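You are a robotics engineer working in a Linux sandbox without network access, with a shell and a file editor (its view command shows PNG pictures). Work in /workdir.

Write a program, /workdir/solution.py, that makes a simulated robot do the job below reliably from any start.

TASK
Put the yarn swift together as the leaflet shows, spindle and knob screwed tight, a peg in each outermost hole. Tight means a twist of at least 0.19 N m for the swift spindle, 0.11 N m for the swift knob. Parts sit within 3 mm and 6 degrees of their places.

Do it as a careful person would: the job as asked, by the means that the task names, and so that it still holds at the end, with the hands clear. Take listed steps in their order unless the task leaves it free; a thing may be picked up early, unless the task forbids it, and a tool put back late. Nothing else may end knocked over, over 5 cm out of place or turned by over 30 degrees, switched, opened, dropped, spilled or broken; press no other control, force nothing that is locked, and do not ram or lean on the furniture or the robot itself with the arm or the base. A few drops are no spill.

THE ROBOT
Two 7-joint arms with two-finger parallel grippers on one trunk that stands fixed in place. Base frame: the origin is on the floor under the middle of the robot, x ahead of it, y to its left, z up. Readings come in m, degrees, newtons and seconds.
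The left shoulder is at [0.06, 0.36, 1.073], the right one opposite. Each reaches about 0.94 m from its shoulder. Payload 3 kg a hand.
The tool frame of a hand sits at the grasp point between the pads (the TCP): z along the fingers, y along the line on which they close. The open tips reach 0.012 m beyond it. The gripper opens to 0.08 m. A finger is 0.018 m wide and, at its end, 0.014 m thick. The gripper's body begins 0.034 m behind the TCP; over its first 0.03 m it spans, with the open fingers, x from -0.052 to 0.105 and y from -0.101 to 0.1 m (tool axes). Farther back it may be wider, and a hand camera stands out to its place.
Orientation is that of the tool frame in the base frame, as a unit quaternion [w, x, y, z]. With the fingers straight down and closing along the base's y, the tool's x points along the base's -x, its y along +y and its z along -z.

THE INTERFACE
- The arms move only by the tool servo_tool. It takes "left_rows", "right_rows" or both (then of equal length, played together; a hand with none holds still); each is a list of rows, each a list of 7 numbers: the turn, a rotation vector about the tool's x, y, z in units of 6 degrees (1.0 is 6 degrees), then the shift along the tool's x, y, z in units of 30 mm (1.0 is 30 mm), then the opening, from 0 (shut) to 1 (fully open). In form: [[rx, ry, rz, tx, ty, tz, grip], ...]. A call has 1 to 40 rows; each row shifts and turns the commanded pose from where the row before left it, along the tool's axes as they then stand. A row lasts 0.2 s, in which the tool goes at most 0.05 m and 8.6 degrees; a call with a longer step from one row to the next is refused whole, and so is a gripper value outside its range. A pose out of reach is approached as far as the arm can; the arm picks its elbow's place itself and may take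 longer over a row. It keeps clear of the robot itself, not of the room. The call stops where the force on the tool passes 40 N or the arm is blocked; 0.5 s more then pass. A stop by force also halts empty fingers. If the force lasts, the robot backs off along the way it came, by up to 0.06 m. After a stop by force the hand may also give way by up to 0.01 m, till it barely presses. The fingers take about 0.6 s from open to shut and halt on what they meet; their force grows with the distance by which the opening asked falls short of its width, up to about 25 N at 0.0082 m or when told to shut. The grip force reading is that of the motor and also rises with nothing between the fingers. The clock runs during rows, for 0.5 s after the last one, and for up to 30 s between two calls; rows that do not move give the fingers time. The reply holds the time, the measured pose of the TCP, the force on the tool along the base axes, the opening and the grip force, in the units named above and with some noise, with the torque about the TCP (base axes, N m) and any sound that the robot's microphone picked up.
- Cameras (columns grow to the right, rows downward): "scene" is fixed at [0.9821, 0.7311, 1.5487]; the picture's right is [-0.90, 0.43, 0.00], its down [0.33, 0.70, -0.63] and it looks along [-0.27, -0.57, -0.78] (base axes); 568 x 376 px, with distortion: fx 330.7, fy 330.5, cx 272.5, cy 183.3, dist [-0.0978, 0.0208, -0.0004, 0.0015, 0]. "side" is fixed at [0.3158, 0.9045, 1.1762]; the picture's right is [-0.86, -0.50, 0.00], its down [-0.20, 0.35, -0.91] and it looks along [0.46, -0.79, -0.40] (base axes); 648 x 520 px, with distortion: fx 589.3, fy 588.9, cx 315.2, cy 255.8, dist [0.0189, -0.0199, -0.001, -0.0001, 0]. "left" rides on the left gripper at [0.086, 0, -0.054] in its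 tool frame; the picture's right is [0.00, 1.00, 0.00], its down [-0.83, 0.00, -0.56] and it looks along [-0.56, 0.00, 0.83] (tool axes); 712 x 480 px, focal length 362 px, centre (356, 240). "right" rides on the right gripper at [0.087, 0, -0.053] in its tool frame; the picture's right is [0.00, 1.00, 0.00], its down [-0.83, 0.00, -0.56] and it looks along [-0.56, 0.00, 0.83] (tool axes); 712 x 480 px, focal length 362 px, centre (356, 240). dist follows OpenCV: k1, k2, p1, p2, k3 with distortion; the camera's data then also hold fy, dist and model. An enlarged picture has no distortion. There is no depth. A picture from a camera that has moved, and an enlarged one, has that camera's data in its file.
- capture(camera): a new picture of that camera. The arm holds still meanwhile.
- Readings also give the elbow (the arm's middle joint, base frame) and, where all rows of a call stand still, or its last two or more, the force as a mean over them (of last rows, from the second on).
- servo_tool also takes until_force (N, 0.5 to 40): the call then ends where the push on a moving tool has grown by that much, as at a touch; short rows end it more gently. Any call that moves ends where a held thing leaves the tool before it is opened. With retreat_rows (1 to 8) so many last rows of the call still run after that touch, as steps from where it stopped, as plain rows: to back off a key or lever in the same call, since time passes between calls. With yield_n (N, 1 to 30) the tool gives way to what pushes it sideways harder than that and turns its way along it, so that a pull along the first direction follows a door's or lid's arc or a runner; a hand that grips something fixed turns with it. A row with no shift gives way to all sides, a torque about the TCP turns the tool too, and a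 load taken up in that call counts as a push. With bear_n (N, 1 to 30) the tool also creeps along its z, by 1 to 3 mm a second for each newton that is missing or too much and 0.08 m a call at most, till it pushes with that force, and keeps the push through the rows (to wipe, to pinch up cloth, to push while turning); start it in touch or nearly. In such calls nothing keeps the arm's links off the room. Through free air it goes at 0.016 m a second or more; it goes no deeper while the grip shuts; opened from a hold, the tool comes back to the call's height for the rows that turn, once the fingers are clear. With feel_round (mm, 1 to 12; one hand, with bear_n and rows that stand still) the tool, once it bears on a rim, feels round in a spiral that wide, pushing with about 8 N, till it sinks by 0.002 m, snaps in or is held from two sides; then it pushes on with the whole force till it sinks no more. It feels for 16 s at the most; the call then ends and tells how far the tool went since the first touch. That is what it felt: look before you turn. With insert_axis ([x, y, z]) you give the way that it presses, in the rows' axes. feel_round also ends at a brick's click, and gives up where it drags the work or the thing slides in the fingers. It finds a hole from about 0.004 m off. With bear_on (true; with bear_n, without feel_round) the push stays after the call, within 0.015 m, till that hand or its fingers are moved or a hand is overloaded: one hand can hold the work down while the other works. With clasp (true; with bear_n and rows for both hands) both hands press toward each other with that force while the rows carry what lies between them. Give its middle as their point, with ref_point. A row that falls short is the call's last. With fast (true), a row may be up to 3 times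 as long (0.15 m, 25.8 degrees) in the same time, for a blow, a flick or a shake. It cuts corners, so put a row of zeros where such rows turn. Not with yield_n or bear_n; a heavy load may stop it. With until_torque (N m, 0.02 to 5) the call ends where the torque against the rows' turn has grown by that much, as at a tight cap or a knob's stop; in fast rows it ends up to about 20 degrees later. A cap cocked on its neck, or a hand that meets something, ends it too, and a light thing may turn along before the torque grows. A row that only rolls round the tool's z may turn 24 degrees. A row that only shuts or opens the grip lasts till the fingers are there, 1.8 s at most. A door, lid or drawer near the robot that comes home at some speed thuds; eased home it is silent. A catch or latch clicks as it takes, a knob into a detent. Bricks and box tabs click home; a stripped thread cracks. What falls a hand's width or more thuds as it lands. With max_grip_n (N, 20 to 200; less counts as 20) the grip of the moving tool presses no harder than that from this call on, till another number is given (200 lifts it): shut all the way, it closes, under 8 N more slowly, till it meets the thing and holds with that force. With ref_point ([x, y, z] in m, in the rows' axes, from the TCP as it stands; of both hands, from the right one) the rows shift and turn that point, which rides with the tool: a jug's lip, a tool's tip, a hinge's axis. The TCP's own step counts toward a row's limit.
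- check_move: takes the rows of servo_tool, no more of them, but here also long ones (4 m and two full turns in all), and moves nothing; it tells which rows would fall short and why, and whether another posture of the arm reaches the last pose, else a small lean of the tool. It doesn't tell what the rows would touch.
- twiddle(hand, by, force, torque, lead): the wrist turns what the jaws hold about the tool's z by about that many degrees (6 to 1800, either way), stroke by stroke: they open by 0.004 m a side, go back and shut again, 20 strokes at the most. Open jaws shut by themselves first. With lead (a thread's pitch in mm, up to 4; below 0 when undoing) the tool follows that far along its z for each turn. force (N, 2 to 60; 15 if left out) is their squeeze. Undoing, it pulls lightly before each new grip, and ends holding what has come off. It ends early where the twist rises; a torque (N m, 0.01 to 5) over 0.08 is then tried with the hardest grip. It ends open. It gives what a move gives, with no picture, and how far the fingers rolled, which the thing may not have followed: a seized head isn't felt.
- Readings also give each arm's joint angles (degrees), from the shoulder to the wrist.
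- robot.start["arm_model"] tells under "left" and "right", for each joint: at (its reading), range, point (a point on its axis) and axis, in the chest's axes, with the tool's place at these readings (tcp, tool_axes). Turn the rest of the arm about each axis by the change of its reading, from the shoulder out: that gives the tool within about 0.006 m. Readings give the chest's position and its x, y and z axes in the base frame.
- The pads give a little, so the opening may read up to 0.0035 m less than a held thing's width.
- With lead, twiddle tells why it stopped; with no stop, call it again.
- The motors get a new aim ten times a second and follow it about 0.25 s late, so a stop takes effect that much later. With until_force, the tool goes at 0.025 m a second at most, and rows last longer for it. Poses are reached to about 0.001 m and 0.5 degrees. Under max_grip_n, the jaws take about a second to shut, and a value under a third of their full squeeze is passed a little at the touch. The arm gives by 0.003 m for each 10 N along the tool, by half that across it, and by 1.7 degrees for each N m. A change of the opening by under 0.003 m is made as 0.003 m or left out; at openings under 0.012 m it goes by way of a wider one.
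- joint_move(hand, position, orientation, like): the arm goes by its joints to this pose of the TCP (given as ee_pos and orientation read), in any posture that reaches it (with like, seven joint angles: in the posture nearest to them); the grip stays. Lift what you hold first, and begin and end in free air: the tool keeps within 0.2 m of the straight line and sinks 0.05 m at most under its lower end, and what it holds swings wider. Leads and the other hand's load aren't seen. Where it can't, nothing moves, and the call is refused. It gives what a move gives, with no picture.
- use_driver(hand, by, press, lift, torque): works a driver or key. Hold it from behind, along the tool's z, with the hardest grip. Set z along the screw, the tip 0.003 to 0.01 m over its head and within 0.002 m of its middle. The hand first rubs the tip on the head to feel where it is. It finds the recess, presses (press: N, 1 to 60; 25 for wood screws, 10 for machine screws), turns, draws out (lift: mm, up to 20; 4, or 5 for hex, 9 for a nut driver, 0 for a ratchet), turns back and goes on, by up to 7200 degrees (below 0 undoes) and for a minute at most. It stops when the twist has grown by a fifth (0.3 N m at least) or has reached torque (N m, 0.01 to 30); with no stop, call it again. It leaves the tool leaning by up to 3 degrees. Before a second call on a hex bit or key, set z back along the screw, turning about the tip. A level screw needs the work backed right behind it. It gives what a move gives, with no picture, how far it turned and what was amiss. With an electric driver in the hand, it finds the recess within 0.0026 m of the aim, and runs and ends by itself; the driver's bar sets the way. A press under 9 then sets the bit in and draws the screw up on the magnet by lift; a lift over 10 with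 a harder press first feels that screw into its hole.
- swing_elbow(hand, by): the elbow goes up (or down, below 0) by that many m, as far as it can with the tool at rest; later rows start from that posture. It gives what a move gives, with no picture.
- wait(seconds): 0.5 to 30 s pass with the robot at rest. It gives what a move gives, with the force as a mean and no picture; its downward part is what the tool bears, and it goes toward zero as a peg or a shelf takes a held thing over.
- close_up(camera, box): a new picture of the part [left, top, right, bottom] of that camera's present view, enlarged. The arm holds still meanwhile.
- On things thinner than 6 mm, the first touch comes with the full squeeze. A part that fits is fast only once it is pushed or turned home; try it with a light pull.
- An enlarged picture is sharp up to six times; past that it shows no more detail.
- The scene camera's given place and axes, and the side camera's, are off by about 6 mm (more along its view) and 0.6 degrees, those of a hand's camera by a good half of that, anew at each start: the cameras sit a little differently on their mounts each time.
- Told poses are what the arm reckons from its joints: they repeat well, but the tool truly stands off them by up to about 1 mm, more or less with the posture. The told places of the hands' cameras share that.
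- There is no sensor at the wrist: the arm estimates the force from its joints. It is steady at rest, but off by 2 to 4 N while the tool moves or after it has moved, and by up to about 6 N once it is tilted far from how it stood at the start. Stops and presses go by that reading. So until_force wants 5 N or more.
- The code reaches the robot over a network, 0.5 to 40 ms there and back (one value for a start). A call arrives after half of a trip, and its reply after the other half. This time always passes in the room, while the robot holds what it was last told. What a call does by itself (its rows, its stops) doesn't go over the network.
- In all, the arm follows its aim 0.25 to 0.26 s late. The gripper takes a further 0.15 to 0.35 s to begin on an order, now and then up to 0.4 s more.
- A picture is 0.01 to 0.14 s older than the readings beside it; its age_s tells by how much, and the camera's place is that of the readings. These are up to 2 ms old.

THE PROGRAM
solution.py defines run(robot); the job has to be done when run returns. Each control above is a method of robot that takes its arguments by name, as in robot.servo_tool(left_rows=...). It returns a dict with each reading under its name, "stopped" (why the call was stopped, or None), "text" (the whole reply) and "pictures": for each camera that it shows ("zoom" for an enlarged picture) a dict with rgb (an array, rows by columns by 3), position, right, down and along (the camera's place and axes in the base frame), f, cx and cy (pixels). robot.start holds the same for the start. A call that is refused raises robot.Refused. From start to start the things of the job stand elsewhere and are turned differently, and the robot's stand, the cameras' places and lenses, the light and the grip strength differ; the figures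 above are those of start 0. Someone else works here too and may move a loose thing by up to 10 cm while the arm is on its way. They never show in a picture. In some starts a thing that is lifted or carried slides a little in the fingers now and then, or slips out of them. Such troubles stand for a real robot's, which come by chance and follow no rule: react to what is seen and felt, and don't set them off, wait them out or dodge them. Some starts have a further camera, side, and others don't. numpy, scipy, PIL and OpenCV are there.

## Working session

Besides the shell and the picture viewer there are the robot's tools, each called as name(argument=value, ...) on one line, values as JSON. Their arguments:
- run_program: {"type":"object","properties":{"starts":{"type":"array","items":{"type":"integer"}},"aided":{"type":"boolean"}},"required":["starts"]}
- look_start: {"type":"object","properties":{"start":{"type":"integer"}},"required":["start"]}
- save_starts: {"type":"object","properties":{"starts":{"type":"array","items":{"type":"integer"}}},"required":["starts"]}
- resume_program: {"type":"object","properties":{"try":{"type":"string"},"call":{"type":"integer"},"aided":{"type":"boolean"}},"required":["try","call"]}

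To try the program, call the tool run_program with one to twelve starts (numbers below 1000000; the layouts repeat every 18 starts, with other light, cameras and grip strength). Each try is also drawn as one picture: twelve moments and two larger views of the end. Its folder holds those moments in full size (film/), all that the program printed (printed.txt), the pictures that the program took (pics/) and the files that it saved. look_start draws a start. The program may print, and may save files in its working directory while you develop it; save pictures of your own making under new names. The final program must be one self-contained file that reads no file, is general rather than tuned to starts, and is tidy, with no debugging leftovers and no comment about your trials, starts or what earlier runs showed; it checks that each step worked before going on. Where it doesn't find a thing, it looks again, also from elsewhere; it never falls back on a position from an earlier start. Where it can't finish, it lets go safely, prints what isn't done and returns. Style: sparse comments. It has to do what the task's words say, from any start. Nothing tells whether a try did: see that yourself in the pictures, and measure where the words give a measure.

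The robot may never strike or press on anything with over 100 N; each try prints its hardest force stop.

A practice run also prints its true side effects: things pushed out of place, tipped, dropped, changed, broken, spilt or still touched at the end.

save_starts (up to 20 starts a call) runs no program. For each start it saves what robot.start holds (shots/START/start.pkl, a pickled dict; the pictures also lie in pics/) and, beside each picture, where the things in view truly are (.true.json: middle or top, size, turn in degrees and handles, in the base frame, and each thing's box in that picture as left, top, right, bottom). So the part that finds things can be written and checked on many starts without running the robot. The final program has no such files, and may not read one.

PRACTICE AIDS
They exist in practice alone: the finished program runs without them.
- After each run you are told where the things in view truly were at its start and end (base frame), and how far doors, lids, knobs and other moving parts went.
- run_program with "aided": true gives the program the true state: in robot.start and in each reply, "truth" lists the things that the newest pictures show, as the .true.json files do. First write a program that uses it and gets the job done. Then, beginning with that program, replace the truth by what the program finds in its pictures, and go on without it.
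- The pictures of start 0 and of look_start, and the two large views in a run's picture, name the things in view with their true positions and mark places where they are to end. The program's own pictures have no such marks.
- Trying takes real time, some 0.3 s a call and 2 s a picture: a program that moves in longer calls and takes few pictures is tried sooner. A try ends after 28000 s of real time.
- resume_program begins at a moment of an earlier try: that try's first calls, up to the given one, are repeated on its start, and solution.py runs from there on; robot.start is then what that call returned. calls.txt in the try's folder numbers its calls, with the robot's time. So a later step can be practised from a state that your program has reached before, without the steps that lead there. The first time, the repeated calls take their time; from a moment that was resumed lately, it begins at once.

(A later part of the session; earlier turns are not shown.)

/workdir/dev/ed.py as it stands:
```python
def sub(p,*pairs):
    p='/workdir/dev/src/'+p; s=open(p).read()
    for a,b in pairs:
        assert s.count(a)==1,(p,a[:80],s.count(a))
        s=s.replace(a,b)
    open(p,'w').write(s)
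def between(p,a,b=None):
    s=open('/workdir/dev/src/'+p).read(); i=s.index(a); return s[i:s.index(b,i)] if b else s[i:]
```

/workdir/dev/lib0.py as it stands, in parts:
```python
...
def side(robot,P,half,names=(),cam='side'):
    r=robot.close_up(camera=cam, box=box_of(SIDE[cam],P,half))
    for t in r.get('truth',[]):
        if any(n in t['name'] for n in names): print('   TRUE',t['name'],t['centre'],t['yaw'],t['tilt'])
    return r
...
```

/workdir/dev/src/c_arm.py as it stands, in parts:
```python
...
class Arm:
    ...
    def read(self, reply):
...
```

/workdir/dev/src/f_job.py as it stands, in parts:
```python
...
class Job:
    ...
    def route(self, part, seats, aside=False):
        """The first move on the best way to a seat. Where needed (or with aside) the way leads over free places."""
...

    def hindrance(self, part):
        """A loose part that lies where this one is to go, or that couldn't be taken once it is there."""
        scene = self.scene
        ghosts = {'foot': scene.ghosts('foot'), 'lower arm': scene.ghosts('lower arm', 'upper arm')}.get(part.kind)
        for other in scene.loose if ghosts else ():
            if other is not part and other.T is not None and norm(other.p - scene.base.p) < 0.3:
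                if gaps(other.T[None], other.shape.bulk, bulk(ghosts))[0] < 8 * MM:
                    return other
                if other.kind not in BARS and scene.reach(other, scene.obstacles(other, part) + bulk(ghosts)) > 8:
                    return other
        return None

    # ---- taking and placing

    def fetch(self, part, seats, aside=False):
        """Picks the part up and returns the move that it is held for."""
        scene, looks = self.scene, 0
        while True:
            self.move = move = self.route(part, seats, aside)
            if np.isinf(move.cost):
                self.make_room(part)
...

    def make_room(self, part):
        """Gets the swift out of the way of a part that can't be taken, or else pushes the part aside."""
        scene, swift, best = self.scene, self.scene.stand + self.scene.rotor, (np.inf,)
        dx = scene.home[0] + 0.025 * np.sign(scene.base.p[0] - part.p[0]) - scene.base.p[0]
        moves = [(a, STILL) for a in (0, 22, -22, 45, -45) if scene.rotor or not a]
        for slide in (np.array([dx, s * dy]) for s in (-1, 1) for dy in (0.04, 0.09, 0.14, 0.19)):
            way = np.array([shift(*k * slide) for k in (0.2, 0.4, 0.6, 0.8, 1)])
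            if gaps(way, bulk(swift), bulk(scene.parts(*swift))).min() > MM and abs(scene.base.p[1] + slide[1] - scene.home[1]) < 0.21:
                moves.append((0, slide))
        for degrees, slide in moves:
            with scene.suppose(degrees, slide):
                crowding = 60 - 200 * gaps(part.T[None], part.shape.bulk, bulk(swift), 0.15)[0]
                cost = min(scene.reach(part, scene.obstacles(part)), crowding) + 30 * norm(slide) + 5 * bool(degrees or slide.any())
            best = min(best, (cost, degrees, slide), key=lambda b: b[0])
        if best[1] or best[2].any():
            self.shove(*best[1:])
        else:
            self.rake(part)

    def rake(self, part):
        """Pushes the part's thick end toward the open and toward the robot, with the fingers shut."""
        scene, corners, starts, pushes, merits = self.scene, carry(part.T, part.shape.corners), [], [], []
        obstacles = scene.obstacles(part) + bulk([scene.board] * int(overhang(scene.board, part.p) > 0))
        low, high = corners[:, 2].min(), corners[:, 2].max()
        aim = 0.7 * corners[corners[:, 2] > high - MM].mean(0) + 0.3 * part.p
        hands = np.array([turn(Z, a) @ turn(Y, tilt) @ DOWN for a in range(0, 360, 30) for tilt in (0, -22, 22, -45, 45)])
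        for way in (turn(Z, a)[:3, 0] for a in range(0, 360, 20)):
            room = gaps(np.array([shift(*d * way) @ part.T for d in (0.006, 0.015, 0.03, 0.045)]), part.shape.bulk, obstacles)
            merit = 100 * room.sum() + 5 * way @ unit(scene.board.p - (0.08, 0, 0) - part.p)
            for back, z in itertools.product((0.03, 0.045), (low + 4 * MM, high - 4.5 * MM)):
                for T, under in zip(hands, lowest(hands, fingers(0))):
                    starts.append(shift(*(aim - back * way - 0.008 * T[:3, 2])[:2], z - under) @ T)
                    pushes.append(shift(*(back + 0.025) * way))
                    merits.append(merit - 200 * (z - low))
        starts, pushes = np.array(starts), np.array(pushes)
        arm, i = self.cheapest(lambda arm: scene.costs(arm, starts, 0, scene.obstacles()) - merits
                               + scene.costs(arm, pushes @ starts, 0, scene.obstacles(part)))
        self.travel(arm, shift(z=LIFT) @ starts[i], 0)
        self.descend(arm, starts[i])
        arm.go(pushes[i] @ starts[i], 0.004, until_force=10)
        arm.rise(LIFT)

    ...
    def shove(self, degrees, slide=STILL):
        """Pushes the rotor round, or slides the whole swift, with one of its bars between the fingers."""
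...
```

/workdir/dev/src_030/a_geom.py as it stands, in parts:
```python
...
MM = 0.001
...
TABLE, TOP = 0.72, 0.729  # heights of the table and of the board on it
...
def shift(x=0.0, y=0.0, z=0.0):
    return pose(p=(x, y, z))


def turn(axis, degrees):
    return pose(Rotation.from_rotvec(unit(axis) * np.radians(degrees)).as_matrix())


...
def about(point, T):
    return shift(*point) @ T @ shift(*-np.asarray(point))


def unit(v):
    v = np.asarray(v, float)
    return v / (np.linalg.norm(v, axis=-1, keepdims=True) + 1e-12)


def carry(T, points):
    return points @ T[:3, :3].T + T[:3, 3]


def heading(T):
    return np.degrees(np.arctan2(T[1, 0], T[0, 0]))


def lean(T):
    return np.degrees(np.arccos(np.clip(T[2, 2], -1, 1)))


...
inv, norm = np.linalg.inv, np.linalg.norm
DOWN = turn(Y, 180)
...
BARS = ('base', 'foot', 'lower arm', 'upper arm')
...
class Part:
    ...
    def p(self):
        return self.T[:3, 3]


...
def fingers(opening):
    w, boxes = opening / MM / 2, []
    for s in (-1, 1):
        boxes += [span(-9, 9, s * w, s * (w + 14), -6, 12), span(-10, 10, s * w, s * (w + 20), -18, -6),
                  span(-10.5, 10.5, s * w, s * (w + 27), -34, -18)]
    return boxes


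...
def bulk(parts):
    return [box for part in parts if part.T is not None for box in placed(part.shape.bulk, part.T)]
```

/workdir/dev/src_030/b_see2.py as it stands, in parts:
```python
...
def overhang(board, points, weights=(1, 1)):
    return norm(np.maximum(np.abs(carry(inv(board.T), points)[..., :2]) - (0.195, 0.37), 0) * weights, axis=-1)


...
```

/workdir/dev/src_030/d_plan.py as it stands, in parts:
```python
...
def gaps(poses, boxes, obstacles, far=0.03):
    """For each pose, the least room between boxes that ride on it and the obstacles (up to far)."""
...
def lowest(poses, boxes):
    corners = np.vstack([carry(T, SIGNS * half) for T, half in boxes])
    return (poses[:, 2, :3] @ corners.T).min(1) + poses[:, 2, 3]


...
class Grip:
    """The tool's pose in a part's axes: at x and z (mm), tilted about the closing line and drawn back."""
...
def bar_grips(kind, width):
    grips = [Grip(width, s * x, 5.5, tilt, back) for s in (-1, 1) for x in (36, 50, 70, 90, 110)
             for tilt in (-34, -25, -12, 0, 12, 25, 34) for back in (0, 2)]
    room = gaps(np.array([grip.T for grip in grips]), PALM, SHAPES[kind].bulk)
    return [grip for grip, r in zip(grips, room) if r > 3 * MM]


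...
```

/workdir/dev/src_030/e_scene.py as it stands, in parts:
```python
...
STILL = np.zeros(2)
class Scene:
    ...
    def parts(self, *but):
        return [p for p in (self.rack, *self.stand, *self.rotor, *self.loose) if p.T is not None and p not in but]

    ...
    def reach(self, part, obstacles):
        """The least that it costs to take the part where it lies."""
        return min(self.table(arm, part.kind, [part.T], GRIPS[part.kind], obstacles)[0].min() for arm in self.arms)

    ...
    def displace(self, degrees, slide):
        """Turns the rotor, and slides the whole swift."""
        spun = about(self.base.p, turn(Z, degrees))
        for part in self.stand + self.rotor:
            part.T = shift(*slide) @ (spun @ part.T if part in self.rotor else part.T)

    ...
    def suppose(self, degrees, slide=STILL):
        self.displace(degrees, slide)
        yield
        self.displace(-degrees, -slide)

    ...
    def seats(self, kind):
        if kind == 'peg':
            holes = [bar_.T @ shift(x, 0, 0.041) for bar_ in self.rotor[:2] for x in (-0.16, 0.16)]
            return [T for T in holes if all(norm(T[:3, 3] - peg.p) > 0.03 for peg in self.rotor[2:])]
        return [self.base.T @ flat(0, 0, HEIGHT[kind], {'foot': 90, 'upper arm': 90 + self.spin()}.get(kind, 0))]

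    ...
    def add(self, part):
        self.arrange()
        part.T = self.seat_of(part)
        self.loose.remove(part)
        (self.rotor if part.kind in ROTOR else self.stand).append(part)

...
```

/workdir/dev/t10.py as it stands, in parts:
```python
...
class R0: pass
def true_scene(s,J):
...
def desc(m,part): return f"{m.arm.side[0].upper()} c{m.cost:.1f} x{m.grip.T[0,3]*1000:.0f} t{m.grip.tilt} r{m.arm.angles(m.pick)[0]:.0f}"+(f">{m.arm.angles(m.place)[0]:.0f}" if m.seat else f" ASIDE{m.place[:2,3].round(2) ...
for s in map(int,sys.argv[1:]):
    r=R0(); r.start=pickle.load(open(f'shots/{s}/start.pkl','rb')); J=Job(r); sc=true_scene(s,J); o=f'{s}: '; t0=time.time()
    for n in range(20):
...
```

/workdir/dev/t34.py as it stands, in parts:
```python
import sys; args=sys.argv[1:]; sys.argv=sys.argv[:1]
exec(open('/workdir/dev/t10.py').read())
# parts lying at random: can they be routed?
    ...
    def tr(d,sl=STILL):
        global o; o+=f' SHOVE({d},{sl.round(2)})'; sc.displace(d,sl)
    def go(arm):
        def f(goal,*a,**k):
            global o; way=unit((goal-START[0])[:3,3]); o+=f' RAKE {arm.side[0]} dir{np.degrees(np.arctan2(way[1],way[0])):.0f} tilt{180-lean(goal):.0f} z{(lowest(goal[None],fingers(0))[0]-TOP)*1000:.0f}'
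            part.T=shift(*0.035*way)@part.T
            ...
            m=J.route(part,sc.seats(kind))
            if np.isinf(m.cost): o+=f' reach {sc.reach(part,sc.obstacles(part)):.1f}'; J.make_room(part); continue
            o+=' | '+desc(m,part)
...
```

```bash
cd /workdir; python3 - <<'EOF'
exec(open('/workdir/dev/ed.py').read())
sub('f_job.py',
(between('f_job.py',"    def make_room(self, part):","        starts, pushes = np.array(starts)"),
'''    def make_room(self, part):
        """Gets the swift out of the way of a part that can't be taken, or else pushes the part aside."""
        scene, swift, best = self.scene, self.scene.stand + self.scene.rotor, (np.inf,)
        dx = scene.home[0] + 0.025 * np.sign(scene.base.p[0] - part.p[0]) - scene.base.p[0]
        moves = [(a, STILL) for a in (0, 22, -22, 45, -45) if scene.rotor or not a]
        for slide in (np.array([dx, s * dy]) for s in (-1, 1) for dy in (0.04, 0.09, 0.14, 0.19)):
            way = np.array([shift(*k * slide) for k in (0.2, 0.4, 0.6, 0.8, 1)])
            if gaps(way, bulk(swift), bulk(scene.parts(*swift))).min() > MM and abs(scene.base.p[1] + slide[1] - scene.home[1]) < 0.21:
                moves.append((0, slide))
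        for degrees, slide in moves:
            with scene.suppose(degrees, slide):
                crowding = 60 - 300 * gaps(part.T[None], part.shape.bulk, bulk(swift), 0.1)[0]
                cost = min(scene.reach(part, scene.obstacles(part)), crowding) + 30 * norm(slide) + 5 * bool(degrees or slide.any())
            best = min(best, (cost, degrees, slide), key=lambda b: b[0])
        if best[1] or best[2].any():
            self.shove(*best[1:])
        else:
            self.rake(part)

    def rake(self, part):
        """Pushes the part toward the open and toward the robot, with the fingers shut."""
        scene, corners, starts, pushes, merits = self.scene, carry(part.T, part.shape.corners), [], [], []
        obstacles = scene.obstacles(part) + bulk([scene.board] * int(overhang(scene.board, part.p) > 0))
        low, high = corners[:, 2].min(), corners[:, 2].max()
        if part.kind in BARS:
            end, (along, across) = part.shape.corners[:, 0].max() - 0.02, part.T[:3, :2].T
            aims = [(part.p + k * end * along, s * across) for s in (-1, 1) for k in (0, -0.3, 0.3, -0.6, 0.6, -0.9, 0.9)]
            aims += [(part.p - s * end * along, s * along) for s in (-1, 1)]
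        else:
            thick = 0.7 * corners[corners[:, 2] > high - MM].mean(0) + 0.3 * part.p
            aims = [(thick, turn(Z, a)[:3, 0]) for a in range(0, 360, 20)]
        hands = np.array([turn(Z, a) @ turn(Y, tilt) @ DOWN for a in range(0, 360, 30) for tilt in (0, -22, 22, -45, 45)])
        for aim, way in aims:
            way = unit(way * (1, 1, 0))
            room = gaps(np.array([shift(*d * way) @ part.T for d in (0.006, 0.015, 0.03, 0.045)]), part.shape.bulk, obstacles)
            merit = 100 * room.sum() + 5 * way @ unit(scene.board.p - (0.08, 0, 0) - part.p) - 30 * norm(aim - part.p)
            for back, z in itertools.product((0.03, 0.036, 0.045), (low + 4 * MM, high - 4.5 * MM)):
                for T, under in zip(hands, lowest(hands, fingers(0))):
                    starts.append(shift(*(aim - back * way - 0.008 * T[:3, 2])[:2], z - under) @ T)
                    pushes.append(shift(*(back + 0.025) * way))
                    merits.append(merit - 200 * (z - low))
'''))
EOF
cat > dev/t46.py <<'EOF'
import sys; args=sys.argv[1:]; sys.argv=sys.argv[:1]
exec(open('/workdir/dev/t10.py').read())
# a part slid by 4..10 cm: can it be routed?
kind=args[0].replace('_',' '); rng=np.random.default_rng(int(args[1])); N=int(args[2]); early=len(args)>3
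for k in range(N):
    s=int(rng.integers(18)); r=R0(); r.start=pickle.load(open(f'shots/{s}/start.pkl','rb')); J=Job(r); sc=true_scene(s,J)
    while sc.loose[0].kind!=kind and not early: p=sc.loose[0]; p.T=sc.seats(p.kind)[0]; sc.add(p)
    part=[p for p in sc.loose if p.kind==kind][0]; T0=part.T
    if part.p[2]>0.755: continue
    for _ in range(500):
        d=rng.uniform(0.04,0.1)*turn(Z,rng.uniform(0,360))[:3,0]; part.T=shift(*d)@about(T0[:3,3],turn(Z,rng.normal(0,3)))@T0
        if overhang(sc.board,carry(part.T,part.shape.corners)).max()>(0.06 if kind in BARS else 0): continue
        if gaps(np.array([shift(*-k*d)@part.T for k in (0,0.2,0.4,0.6,0.8)]),part.shape.bulk,sc.obstacles(part)).min()>0.003: break
    else: continue
    def tr(d,sl=STILL):
        global o; o+=f' SHOVE({d},{sl.round(2)})'; sc.displace(d,sl)
    def go(arm):
        def f(goal,*a,**k):
            global o; way=unit((goal-START[0])[:3,3]); o+=f' RAKE {arm.side[0]} dir{np.degrees(np.arctan2(way[1],way[0])):.0f} tilt{180-lean(goal):.0f} z{(lowest(goal[None],fingers(0))[0]-TOP)*1000:.0f}'
            for _ in range(16):
                x=np.cross(goal[:3,3]-part.p,way)[2]*(kind in BARS); rr=(part.shape.corners[:,0].max())**2/3
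                step=0.003*rr/(rr+x*x); T=shift(*step*way)@about(part.p,turn(Z,np.degrees(step*x/rr)))@part.T
                for extra in (0,1,2,3,4):
                    T2=shift(*extra*0.001*way)@T
                    if gaps(T2[None],part.shape.bulk,sc.obstacles(part))[0]>0: part.T=T2; break
            o+=f' ->{part.p[:2].round(3)}h{heading(part.T):.0f}'
        return f
    START=[0]; J.travel=lambda *a,**k:None; J.descend=lambda arm,T:START.__setitem__(0,T)
    for arm in J.arms: arm.go=go(arm); arm.rise=lambda h:None
    J.shove=tr; o=f'{s} {part.p.round(3)} gap{gaps(part.T[None],part.shape.bulk,sc.obstacles(part),0.1)[0]*1000:.0f}:'; t0=time.time(); ok=False
    try:
        for n in range(7):
            m=J.route(part,sc.seats(kind),early)
            if np.isinf(m.cost): o+=f' reach {sc.reach(part,sc.obstacles(part)):.1f}'; J.make_room(part); continue
            o+=' | '+desc(m,part)
            if m.seat or early: ok=True; break
            part.T=m.place@inv(m.grip.T)
    except Trouble as e: o+=' !'+str(e)
    print('ok ' if ok else 'BAD',o,'%.0fs'%(time.time()-t0),flush=True)
EOF
export OMP_NUM_THREADS=1; (timeout 550 python3 dev/t46.py foot 1 60 > /tmp/a.txt 2>&1 &); timeout 550 python3 dev/t46.py lower_arm 1 30 > /tmp/b.txt 2>&1; timeout 300 python3 dev/t46.py upper_arm 1 20 >> /tmp/b.txt 2>&1; cut -c1-250 /tmp/a.txt; cut -c1-250 /tmp/b.txt
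```

```text
ok  8 [ 0.738 -0.074  0.74 ] gap11: | L c4.5 x70 t12 r-193>-180 0s
ok  9 [ 0.804 -0.086  0.74 ] gap35: reach inf RAKE r dir90 tilt22 z18 ->[ 0.804 -0.059]h-19 | L c4.0 x50 t12 r-199>-180 3s
ok  5 [ 0.817 -0.051  0.74 ] gap24: reach inf SHOVE(0,[-0.03  0.04]) reach inf RAKE r dir90 tilt22 z4 ->[ 0.817 -0.034]h-17 | L c3.5 x50 t12 r-197>0 3s
BAD 2 [ 0.841 -0.097  0.74 ] gap4: reach inf RAKE l dir91 tilt45 z18 ->[ 0.841 -0.086]h-10 reach inf RAKE r dir80 tilt45 z18 ->[ 0.841 -0.086]h-10 reach inf RAKE r dir80 tilt45 z18 ->[ 0.841 -0.086]h-10 reach inf RAKE r dir80 tilt45 z18 ->[ 0.841 -0.
ok  0 [ 0.838 -0.042  0.74 ] gap6: | R c7.2 x50 t25 r182>180 0s
ok  8 [ 0.638 -0.1    0.74 ] gap11: | L c3.4 x50 t0 r-185>-0 0s
BAD 0 [ 0.821 -0.114  0.74 ] gap3: reach inf RAKE l dir-3 tilt22 z4 ->[ 0.845 -0.116]h-3 reach inf RAKE l dir-93 tilt45 z18 ->[ 0.845 -0.119]h-0 reach inf RAKE r dir-0 tilt22 z4 ->[ 0.845 -0.119]h-0 reach inf RAKE r dir-0 tilt22 z4 ->[ 0.845 -0.119]h
ok  13 [ 0.817 -0.044  0.74 ] gap7: | L c4.8 x50 t12 r-183>-180 0s
ok  10 [ 0.66  -0.072  0.74 ] gap47: | L c3.0 x50 t0 r-181>0 0s
ok  3 [ 0.803 -0.088  0.74 ] gap29: reach inf RAKE r dir93 tilt22 z18 ->[ 0.802 -0.064]h-13 | R c10.7 x37 t34 r167>180 3s
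ok  13 [ 0.807 -0.081  0.74 ] gap33: reach inf RAKE r dir91 tilt22 z18 ->[ 0.807 -0.061]h-13 | L c5.1 x70 t12 r-193>-180 2s
ok  5 [ 0.824 -0.089  0.74 ] gap19: reach inf RAKE r dir88 tilt22 z18 ->[ 0.824 -0.072]h-19 | L c5.3 x70 t12 r-199>-180 2s
ok  9 [ 0.772 -0.013  0.74 ] gap31: | L c4.0 x70 t0 r-179>-180 0s
ok  13 [ 0.741 -0.038  0.74 ] gap13: | L c9.5 x36 t-12 r9>0 0s
ok  4 [ 0.798 -0.087  0.74 ] gap29: | L c23.8 x-111 t-34 r-3 ASIDE[ 0.59 -0.08] | L c3.6 x50 t12 r-180>-180 1s
ok  15 [0.771 0.012 0.74 ] gap51: | L c3.3 x50 t0 r-180>0 0s
ok  8 [ 0.716 -0.081  0.74 ] gap28: | L c3.6 x50 t12 r-186>-180 0s
ok  10 [ 0.752 -0.014  0.74 ] gap20: | L c3.0 x50 t0 r-181>0 0s
ok  17 [ 0.788 -0.069  0.74 ] gap28: | L c15.5 x-110 t-12 r-12 ASIDE[ 0.64 -0.03] | L c3.0 x50 t0 r-180>0 1s
ok  4 [ 0.705 -0.089  0.74 ] gap25: | L c3.6 x50 t12 r-183>-180 0s
ok  17 [ 0.789 -0.05   0.74 ] gap50: | L c5.7 x70 t0 r-185>-180 0s
ok  17 [ 0.805 -0.075  0.74 ] gap24: | L c18.5 x110 t25 r-192 ASIDE[0.66 0.13] | L c3.0 x50 t0 r-90>0 1s
ok  3 [ 0.692 -0.062  0.74 ] gap19: | L c3.0 x50 t0 r-180>0 0s
BAD 3 [ 0.813 -0.069  0.74 ] gap23: reach inf RAKE r dir87 tilt0 z4 ->[ 0.814 -0.057]h-7 reach inf SHOVE(0,[-0.03  0.04]) reach inf RAKE l dir-97 tilt22 z4 ->[ 0.809 -0.096]h7 reach inf RAKE r dir97 tilt22 z18 ->[ 0.806 -0.069]h-11 reach inf RAKE l d
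ok  8 [0.703 0.445 0.738] gap25: | L c3.6 x36 t0 r-182>-90 0s
ok  9 [0.714 0.374 0.738] gap61: | L c2.8 x36 t0 r2>-90 0s
ok  8 [0.768 0.342 0.738] gap23: | L c2.8 x36 t0 r6>-90 0s
ok  8 [0.774 0.339 0.738] gap19: | L c2.8 x36 t0 r-2>-90 0s
BAD 9 [0.759 0.455 0.738] gap5: reach inf RAKE l dir-0 tilt0 z4 ->[0.795 0.455]h180 reach inf RAKE l dir-0 tilt0 z4 ->[0.795 0.455]h180 reach inf RAKE l dir-0 tilt0 z4 ->[0.795 0.455]h180 reach inf RAKE l dir-0 tilt0 z4 ->[0.795 0.455]h180 reach inf 
ok  14 [0.79  0.35  0.738] gap4: | L c2.8 x36 t0 r5>-90 0s
ok  11 [0.73  0.386 0.738] gap59: | L c2.8 x36 t0 r-3>-90 0s
ok  4 [0.782 0.344 0.738] gap12: | L c2.8 x36 t0 r-5>-90 0s
ok  16 [0.781 0.372 0.738] gap13: | L c2.8 x36 t0 r3>-90 0s
ok  2 [0.734 0.363 0.738] gap49: | L c2.8 x36 t0 r3>-90 0s
BAD 10 [0.783 0.446 0.738] gap11: reach inf RAKE l dir1 tilt0 z4 ->[0.795 0.446]h-179 reach inf RAKE l dir91 tilt45 z14 ->[0.795 0.455]h-179 reach inf RAKE l dir1 tilt0 z4 ->[0.795 0.455]h-179 reach inf RAKE l dir1 tilt0 z4 ->[0.795 0.455]h-179 reach
ok  7 [0.724 0.384 0.738] gap66: | L c2.8 x36 t0 r0>-90 0s
ok  0 [0.784 0.346 0.738] gap10: | L c2.8 x36 t0 r4>-90 0s
ok  13 [0.707 0.454 0.738] gap5: reach inf RAKE l dir-91 tilt0 z4 ->[0.706 0.425]h-169 | L c3.0 x36 t0 r-169>-90 2s
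ok  16 [0.727 0.337 0.738] gap23: | L c3.0 x36 t0 r-180>-90 0s
ok  4 [0.7   0.448 0.738] gap8: | L c5.2 x36 t0 r1>-90 0s
ok  10 [0.727 0.426 0.738] gap18: | L c3.1 x36 t0 r-174>-90 0s
ok  8 [0.77  0.321 0.738] gap6: | L c2.8 x36 t0 r1>-90 0s
BAD 12 [0.79  0.457 0.738] gap3: reach inf RAKE l dir-0 tilt0 z4 ->[0.793 0.457]h-0 reach inf RAKE l dir-0 tilt0 z4 ->[0.793 0.457]h-0 reach inf RAKE l dir-0 tilt0 z4 ->[0.793 0.457]h-0 reach inf RAKE l dir-0 tilt0 z4 ->[0.793 0.457]h-0 reach inf RAK
ok  13 [0.704 0.352 0.738] gap36: | L c3.0 x36 t0 r-182>-90 0s
ok  16 [0.784 0.373 0.738] gap10: | L c2.8 x36 t0 r0>-90 0s
ok  7 [0.685 0.348 0.738] gap37: | L c3.0 x36 t0 r-177>-90 0s
ok  10 [0.74  0.442 0.738] gap19: reach inf RAKE l dir-90 tilt45 z14 ->[0.74  0.394]h-180 | L c2.8 x36 t0 r0>-90 2s
ok  9 [0.766 0.426 0.738] gap24: | L c3.3 x36 t0 r-176>-90 0s
ok  14 [0.774 0.356 0.738] gap20: | L c2.8 x36 t0 r15>-90 0s
ok  6 [0.766 0.346 0.738] gap25: | L c2.8 x36 t0 r2>-90 0s
ok  15 [0.706 0.465 0.738] gap36: | L c2.9 x36 t0 r-1>-90 0s
ok  11 [0.686 0.44  0.738] gap17: | L c6.1 x50 t0 r-2>-90 0s
ok  4 [0.713 0.341 0.738] gap20: | L c3.0 x36 t0 r-186>-90 0s
ok  17 [0.752 0.372 0.738] gap37: | L c2.8 x36 t0 r-2>-90 0s
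ok  8 [0.718 0.52  0.738] gap3: reach inf RAKE l dir-96 tilt0 z4 ->[0.714 0.484]h161 | L c3.6 x50 t0 r-19>0 3s
ok  9 [0.73  0.461 0.738] gap59: | L c3.8 x50 t0 r-3>0 0s
ok  7 [0.781 0.447 0.738] gap13: | L c3.7 x50 t0 r3>0 0s
ok  15 [0.725 0.48  0.738] gap65: | L c3.0 x50 t0 r-177>0 0s
ok  10 [0.724 0.459 0.738] gap66: | L c3.8 x50 t0 r-180>0 0s
ok  7 [0.708 0.424 0.738] gap58: | L c3.0 x50 t0 r-182>0 0s
ok  15 [0.775 0.463 0.738] gap18: | L c2.9 x50 t0 r4>0 0s
ok  15 [0.751 0.48  0.738] gap39: | L c3.7 x70 t0 r3>0 0s
BAD 13 [0.7   0.523 0.738] gap15: reach inf RAKE l dir1 tilt0 z4 ->[0.748 0.524]h1 reach inf RAKE l dir1 tilt0 z4 ->[0.793 0.525]h1 reach inf RAKE l dir1 tilt0 z4 ->[0.793 0.525]h1 reach inf RAKE l dir1 tilt0 z4 ->[0.793 0.525]h1 reach inf RAKE l dir
ok  2 [0.697 0.458 0.738] gap70: | L c3.6 x50 t0 r5>0 0s
ok  12 [0.696 0.513 0.738] gap5: | L c5.9 x70 t0 r-172>-180 0s
ok  13 [0.77  0.396 0.738] gap22: | L c2.8 x50 t0 r1>0 0s
BAD 12 [0.79  0.532 0.738] gap5: reach inf RAKE l dir-0 tilt0 z14 ->[0.793 0.532]h-0 reach inf RAKE l dir-0 tilt0 z14 ->[0.793 0.532]h-0 reach inf RAKE l dir-0 tilt0 z14 ->[0.793 0.532]h-0 reach inf RAKE l dir-0 tilt0 z14 ->[0.793 0.532]h-0 reach inf
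ok  13 [0.75  0.446 0.738] gap39: | L c3.8 x50 t0 r-183>0 0s
ok  7 [0.689 0.445 0.738] gap79: | L c3.7 x50 t0 r-181>0 0s
ok  2 [0.685 0.51  0.738] gap27: reach inf RAKE l dir-92 tilt0 z4 ->[0.684 0.462]h-2 | L c3.6 x50 t0 r-2>0 2s
ok  7 [0.772 0.443 0.738] gap20: | L c2.9 x50 t0 r-1>0 0s
ok  15 [0.73  0.457 0.738] gap42: | L c3.0 x50 t0 r-181>0 0s
ok  4 [0.725 0.468 0.738] gap40: | L c3.6 x50 t0 r11>0 0s
```

```bash
cd /workdir; python3 - <<'EOF'
exec(open('/workdir/dev/ed.py').read())
sub('f_job.py',
(between('f_job.py',"    def hindrance(self, part):","    # ---- taking and placing"),
'''    def hindrance(self, part):
        """A loose part that keeps the hand off this one, lies where it is to go, or couldn't be taken once it is there."""
        scene = self.scene
        others = [p for p in scene.loose if p is not part and p.T is not None]
        if np.isinf(scene.reach(part, scene.obstacles(part))):
            for other in others:
                if scene.reach(part, scene.obstacles(part, other)) + scene.reach(other, scene.obstacles(other)) < 20:
                    return other
        ghosts = bulk({'foot': scene.ghosts('foot'), 'lower arm': scene.ghosts('lower arm', 'upper arm')}.get(part.kind, []))
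        for other in others if ghosts else ():
            if gaps(other.T[None], other.shape.bulk, ghosts)[0] < 8 * MM:
                return other
            near = other.kind not in BARS and norm(other.p - scene.base.p) < 0.3
            if near and scene.reach(other, scene.obstacles(other, part) + ghosts) > 8:
                return other
        return None

'''),
("for k in (0, -0.3, 0.3, -0.6, 0.6, -0.9, 0.9)]","for k in np.linspace(-1.05, 1.05, 9)]"),
)
sub('d_plan.py',
("""    grips = [Grip(width, s * x, 5.5, tilt, back) for s in (-1, 1) for x in (36, 50, 70, 90, 110)
             for tilt in (-34, -25, -12, 0, 12, 25, 34) for back in (0, 2)]
""","""    grips = [Grip(width, s * x, 5.5, tilt, back, gape) for s in (-1, 1) for x in (36, 50, 70, 90, 110)
             for tilt in (-34, -25, -12, 0, 12, 25, 34) for back, gape in ((0, 12), (2, 12), (1, 6))]
"""))
s=open('/workdir/dev/t46.py').read()
s=s.replace("""            m=J.route(part,sc.seats(kind),early)
""","""            other=None if early else J.hindrance(part)
            if other:
                m=J.route(other,sc.seats(other.kind),True); o+=' CLEAR '+other.kind+' '+desc(m,other)
                if np.isinf(m.cost): J.make_room(other)
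                else: other.T=m.place@inv(m.grip.T)
                continue
            m=J.route(part,sc.seats(kind),early)
""")
open('/workdir/dev/t46.py','w').write(s)
EOF
export OMP_NUM_THREADS=1; (timeout 550 python3 dev/t46.py foot 1 130 > /tmp/a.txt 2>&1 &); (timeout 250 python3 dev/t46.py lower_arm 1 30;  timeout 100 python3 dev/t46.py ring 1 30 e; timeout 100 python3 dev/t46.py knob 1 30 e; timeout 100 python3 dev/t46.py spindle 1 40 ) > /tmp/b.txt 2>&1; for f in a b; do grep -c . /tmp/$f.txt; grep -E 'BAD|RAKE|CLEAR peg|CLEAR upp|SHOVE|Err' /tmp/$f.txt | cut -c1-300; done
```

```text
37
127
BAD 9 [0.759 0.455 0.738] gap5: reach inf RAKE l dir-0 tilt0 z4 ->[0.795 0.455]h180 reach inf RAKE l dir-0 tilt0 z4 ->[0.795 0.455]h180 reach inf RAKE l dir-0 tilt0 z4 ->[0.795 0.455]h180 reach inf RAKE l dir-0 tilt0 z4 ->[0.795 0.455]h180 reach inf RAKE l dir-0 tilt0 z4 ->[0.795 0.455]h180 reach in
BAD 10 [0.783 0.446 0.738] gap11: reach inf RAKE l dir1 tilt0 z4 ->[0.795 0.446]h-179 reach inf RAKE l dir91 tilt45 z14 ->[0.795 0.455]h-179 reach inf RAKE l dir1 tilt0 z4 ->[0.795 0.455]h-179 reach inf RAKE l dir1 tilt0 z4 ->[0.795 0.455]h-179 reach inf RAKE l dir1 tilt0 z4 ->[0.795 0.455]h-179 rea
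ok  13 [0.707 0.454 0.738] gap5: reach inf RAKE l dir-91 tilt0 z4 ->[0.706 0.427]h-169 | L c3.0 x36 t0 r-169>-90 4s
BAD 12 [0.79  0.457 0.738] gap3: reach inf RAKE l dir-0 tilt0 z4 ->[0.793 0.457]h-0 reach inf RAKE l dir-0 tilt0 z4 ->[0.793 0.457]h-0 reach inf RAKE l dir-0 tilt0 z4 ->[0.793 0.457]h-0 reach inf RAKE l dir-0 tilt0 z4 ->[0.793 0.457]h-0 reach inf RAKE l dir-0 tilt0 z4 ->[0.793 0.457]h-0 reach inf RA
ok  10 [0.74  0.442 0.738] gap19: reach inf RAKE l dir-90 tilt45 z14 ->[0.74  0.394]h-180 | L c2.8 x36 t0 r0>-90 4sgrep: /tmp/a.txt: binary file matches
```

```bash
cd /workdir; sleep 60; pgrep -af t46; grep -a -c . /tmp/a.txt;  grep -aE 'BAD|RAKE|CLEAR peg|CLEAR upp|SHOVE|Err' /tmp/a.txt | cut -c1-330
```

```text
37
ValueError: matmul: Input operand 1 has a mismatch in its core dimension 0, with gufunc signature (n?,k),(k,m?)->(n?,m?) (size 4 is different from 1)

BAD 12 [0.913 0.026 0.74 ] gap36: reach inf RAKE l dir-90 tilt45 z4 ->[ 0.914 -0.01 ]h93 reach inf !neither hand can get to the work 1s
BAD 2 [ 0.775 -0.115  0.74 ] gap3: reach inf RAKE r dir2 tilt22 z4 ->[ 0.823 -0.113]h1 reach inf RAKE l dir91 tilt45 z18 ->[ 0.822 -0.095]h-17 reach inf RAKE l dir-107 tilt22 z4 ->[ 0.815 -0.118]h-0 reach inf RAKE r dir-0 tilt22 z4 ->[ 0.845 -0.118]h-1 reach inf RAKE r dir-1 tilt22 z4 ->[ 0.845 -0.118]h-1 reach inf RAKE r dir-1 
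ok  15 [0.799 0.003 0.74 ] gap40: reach inf SHOVE(0,[-0.03  0.04]) reach inf RAKE l dir92 tilt22 z4 ->[0.798 0.043]h-11 | L c3.0 x50 t0 r-191>0 4s
ok  16 [ 0.744 -0.067  0.74 ] gap22: reach inf RAKE r dir86 tilt22 z4 ->[ 0.745 -0.055]h-8 | L c13.3 x-70 t-12 r-8 ASIDE[0.61 0.29] | L c3.0 x50 t0 r-90>0 5s
BAD 2 [ 0.819 -0.107  0.74 ] gap3: reach inf RAKE l dir95 tilt45 z18 ->[ 0.817 -0.089]h-12 reach inf RAKE r dir-12 tilt22 z4 ->[ 0.843 -0.095]h-13 reach inf RAKE l dir77 tilt22 z18 ->[ 0.844 -0.094]h-14 reach inf RAKE l dir-104 tilt22 z4 ->[ 0.839 -0.111]h3 reach inf RAKE r dir3 tilt22 z4 ->[ 0.845 -0.11 ]h3 reach inf RAKE r dir
ok  15 [ 0.832 -0.036  0.74 ] gap11: reach inf RAKE l dir85 tilt22 z4 ->[ 0.834 -0.019]h-23 | L c5.0 x70 t12 r-203>-180 2s
BAD 14 [ 0.808 -0.065  0.74 ] gap10: reach inf RAKE l dir-91 tilt22 z18 ->[ 0.807 -0.097]h10 reach inf RAKE r dir100 tilt22 z18 ->[ 0.801 -0.06 ]h-2 reach inf SHOVE(0,[-0.03  0.04]) reach inf RAKE l dir-92 tilt22 z18 ->[ 0.799 -0.097]h11 reach inf RAKE r dir101 tilt22 z18 ->[ 0.792 -0.06 ]h-2 reach inf RAKE r dir-92 tilt22 z4 ->
ok  7 [ 0.774 -0.109  0.74 ] gap8: reach inf RAKE r dir-2 tilt45 z4 ->[ 0.822 -0.111]h175 reach inf RAKE r dir85 tilt22 z18 ->[ 0.824 -0.086]h157 | L c6.7 x70 t12 r-203>-180 6s
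```

```bash
cd /workdir; export OMP_NUM_THREADS=1; timeout 550 python3 dev/t46.py foot 1 130 > /tmp/c.txt 2>&1; cut -c1-330 /tmp/c.txt | tail -30
```

```text
ok  8 [ 0.738 -0.074  0.74 ] gap11: CLEAR ring L c10.5 x-0 t0 r0 ASIDE[0.6  0.07] | L c4.5 x70 t12 r-193>-180 2s
Traceback (most recent call last):
  File "/workdir/dev/t46.py", line 35, in <module>
    m=J.route(other,sc.seats(other.kind),True); o+=' CLEAR '+other.kind+' '+desc(m,other)
  File "/workdir/dev/src/f_job.py", line 107, in route
    [self.seat_table(arm, part, seats) for arm in self.arms]]
     ~~~~~~~~~~~~~~~^^^^^^^^^^^^^^^^^^
  File "/workdir/dev/src/f_job.py", line 88, in seat_table
    cost, poses = scene.table(arm, 'peg hole' if part.kind == 'peg' else part.kind, seats, grips, obstacles)
                  ~~~~~~~~~~~^^^^^^^^^^^^^^^^^^^^^^^^^^^^^^^^^^^^^^^^^^^^^^^^^^^^^^^^^^^^^^^^^^^^^^^^^^^^^^^
  File "/workdir/dev/src/e_scene.py", line 49, in table
    poses = np.array([alike(kind, T) for T in places])[:, None] @ np.array([grip.T for grip in grips])[:, None]
            ~~~~~~~~~~~~~~~~~~~~~~~~~~~~~~~~~~~~~~~~~~~~~~~~~~~~^~~~~~~~~~~~~~~~~~~~~~~~~~~~~~~~~~~~~~~~~~~~~~~
ValueError: matmul: Input operand 1 has a mismatch in its core dimension 0, with gufunc signature (n?,k),(k,m?)->(n?,m?) (size 4 is different from 1)
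```

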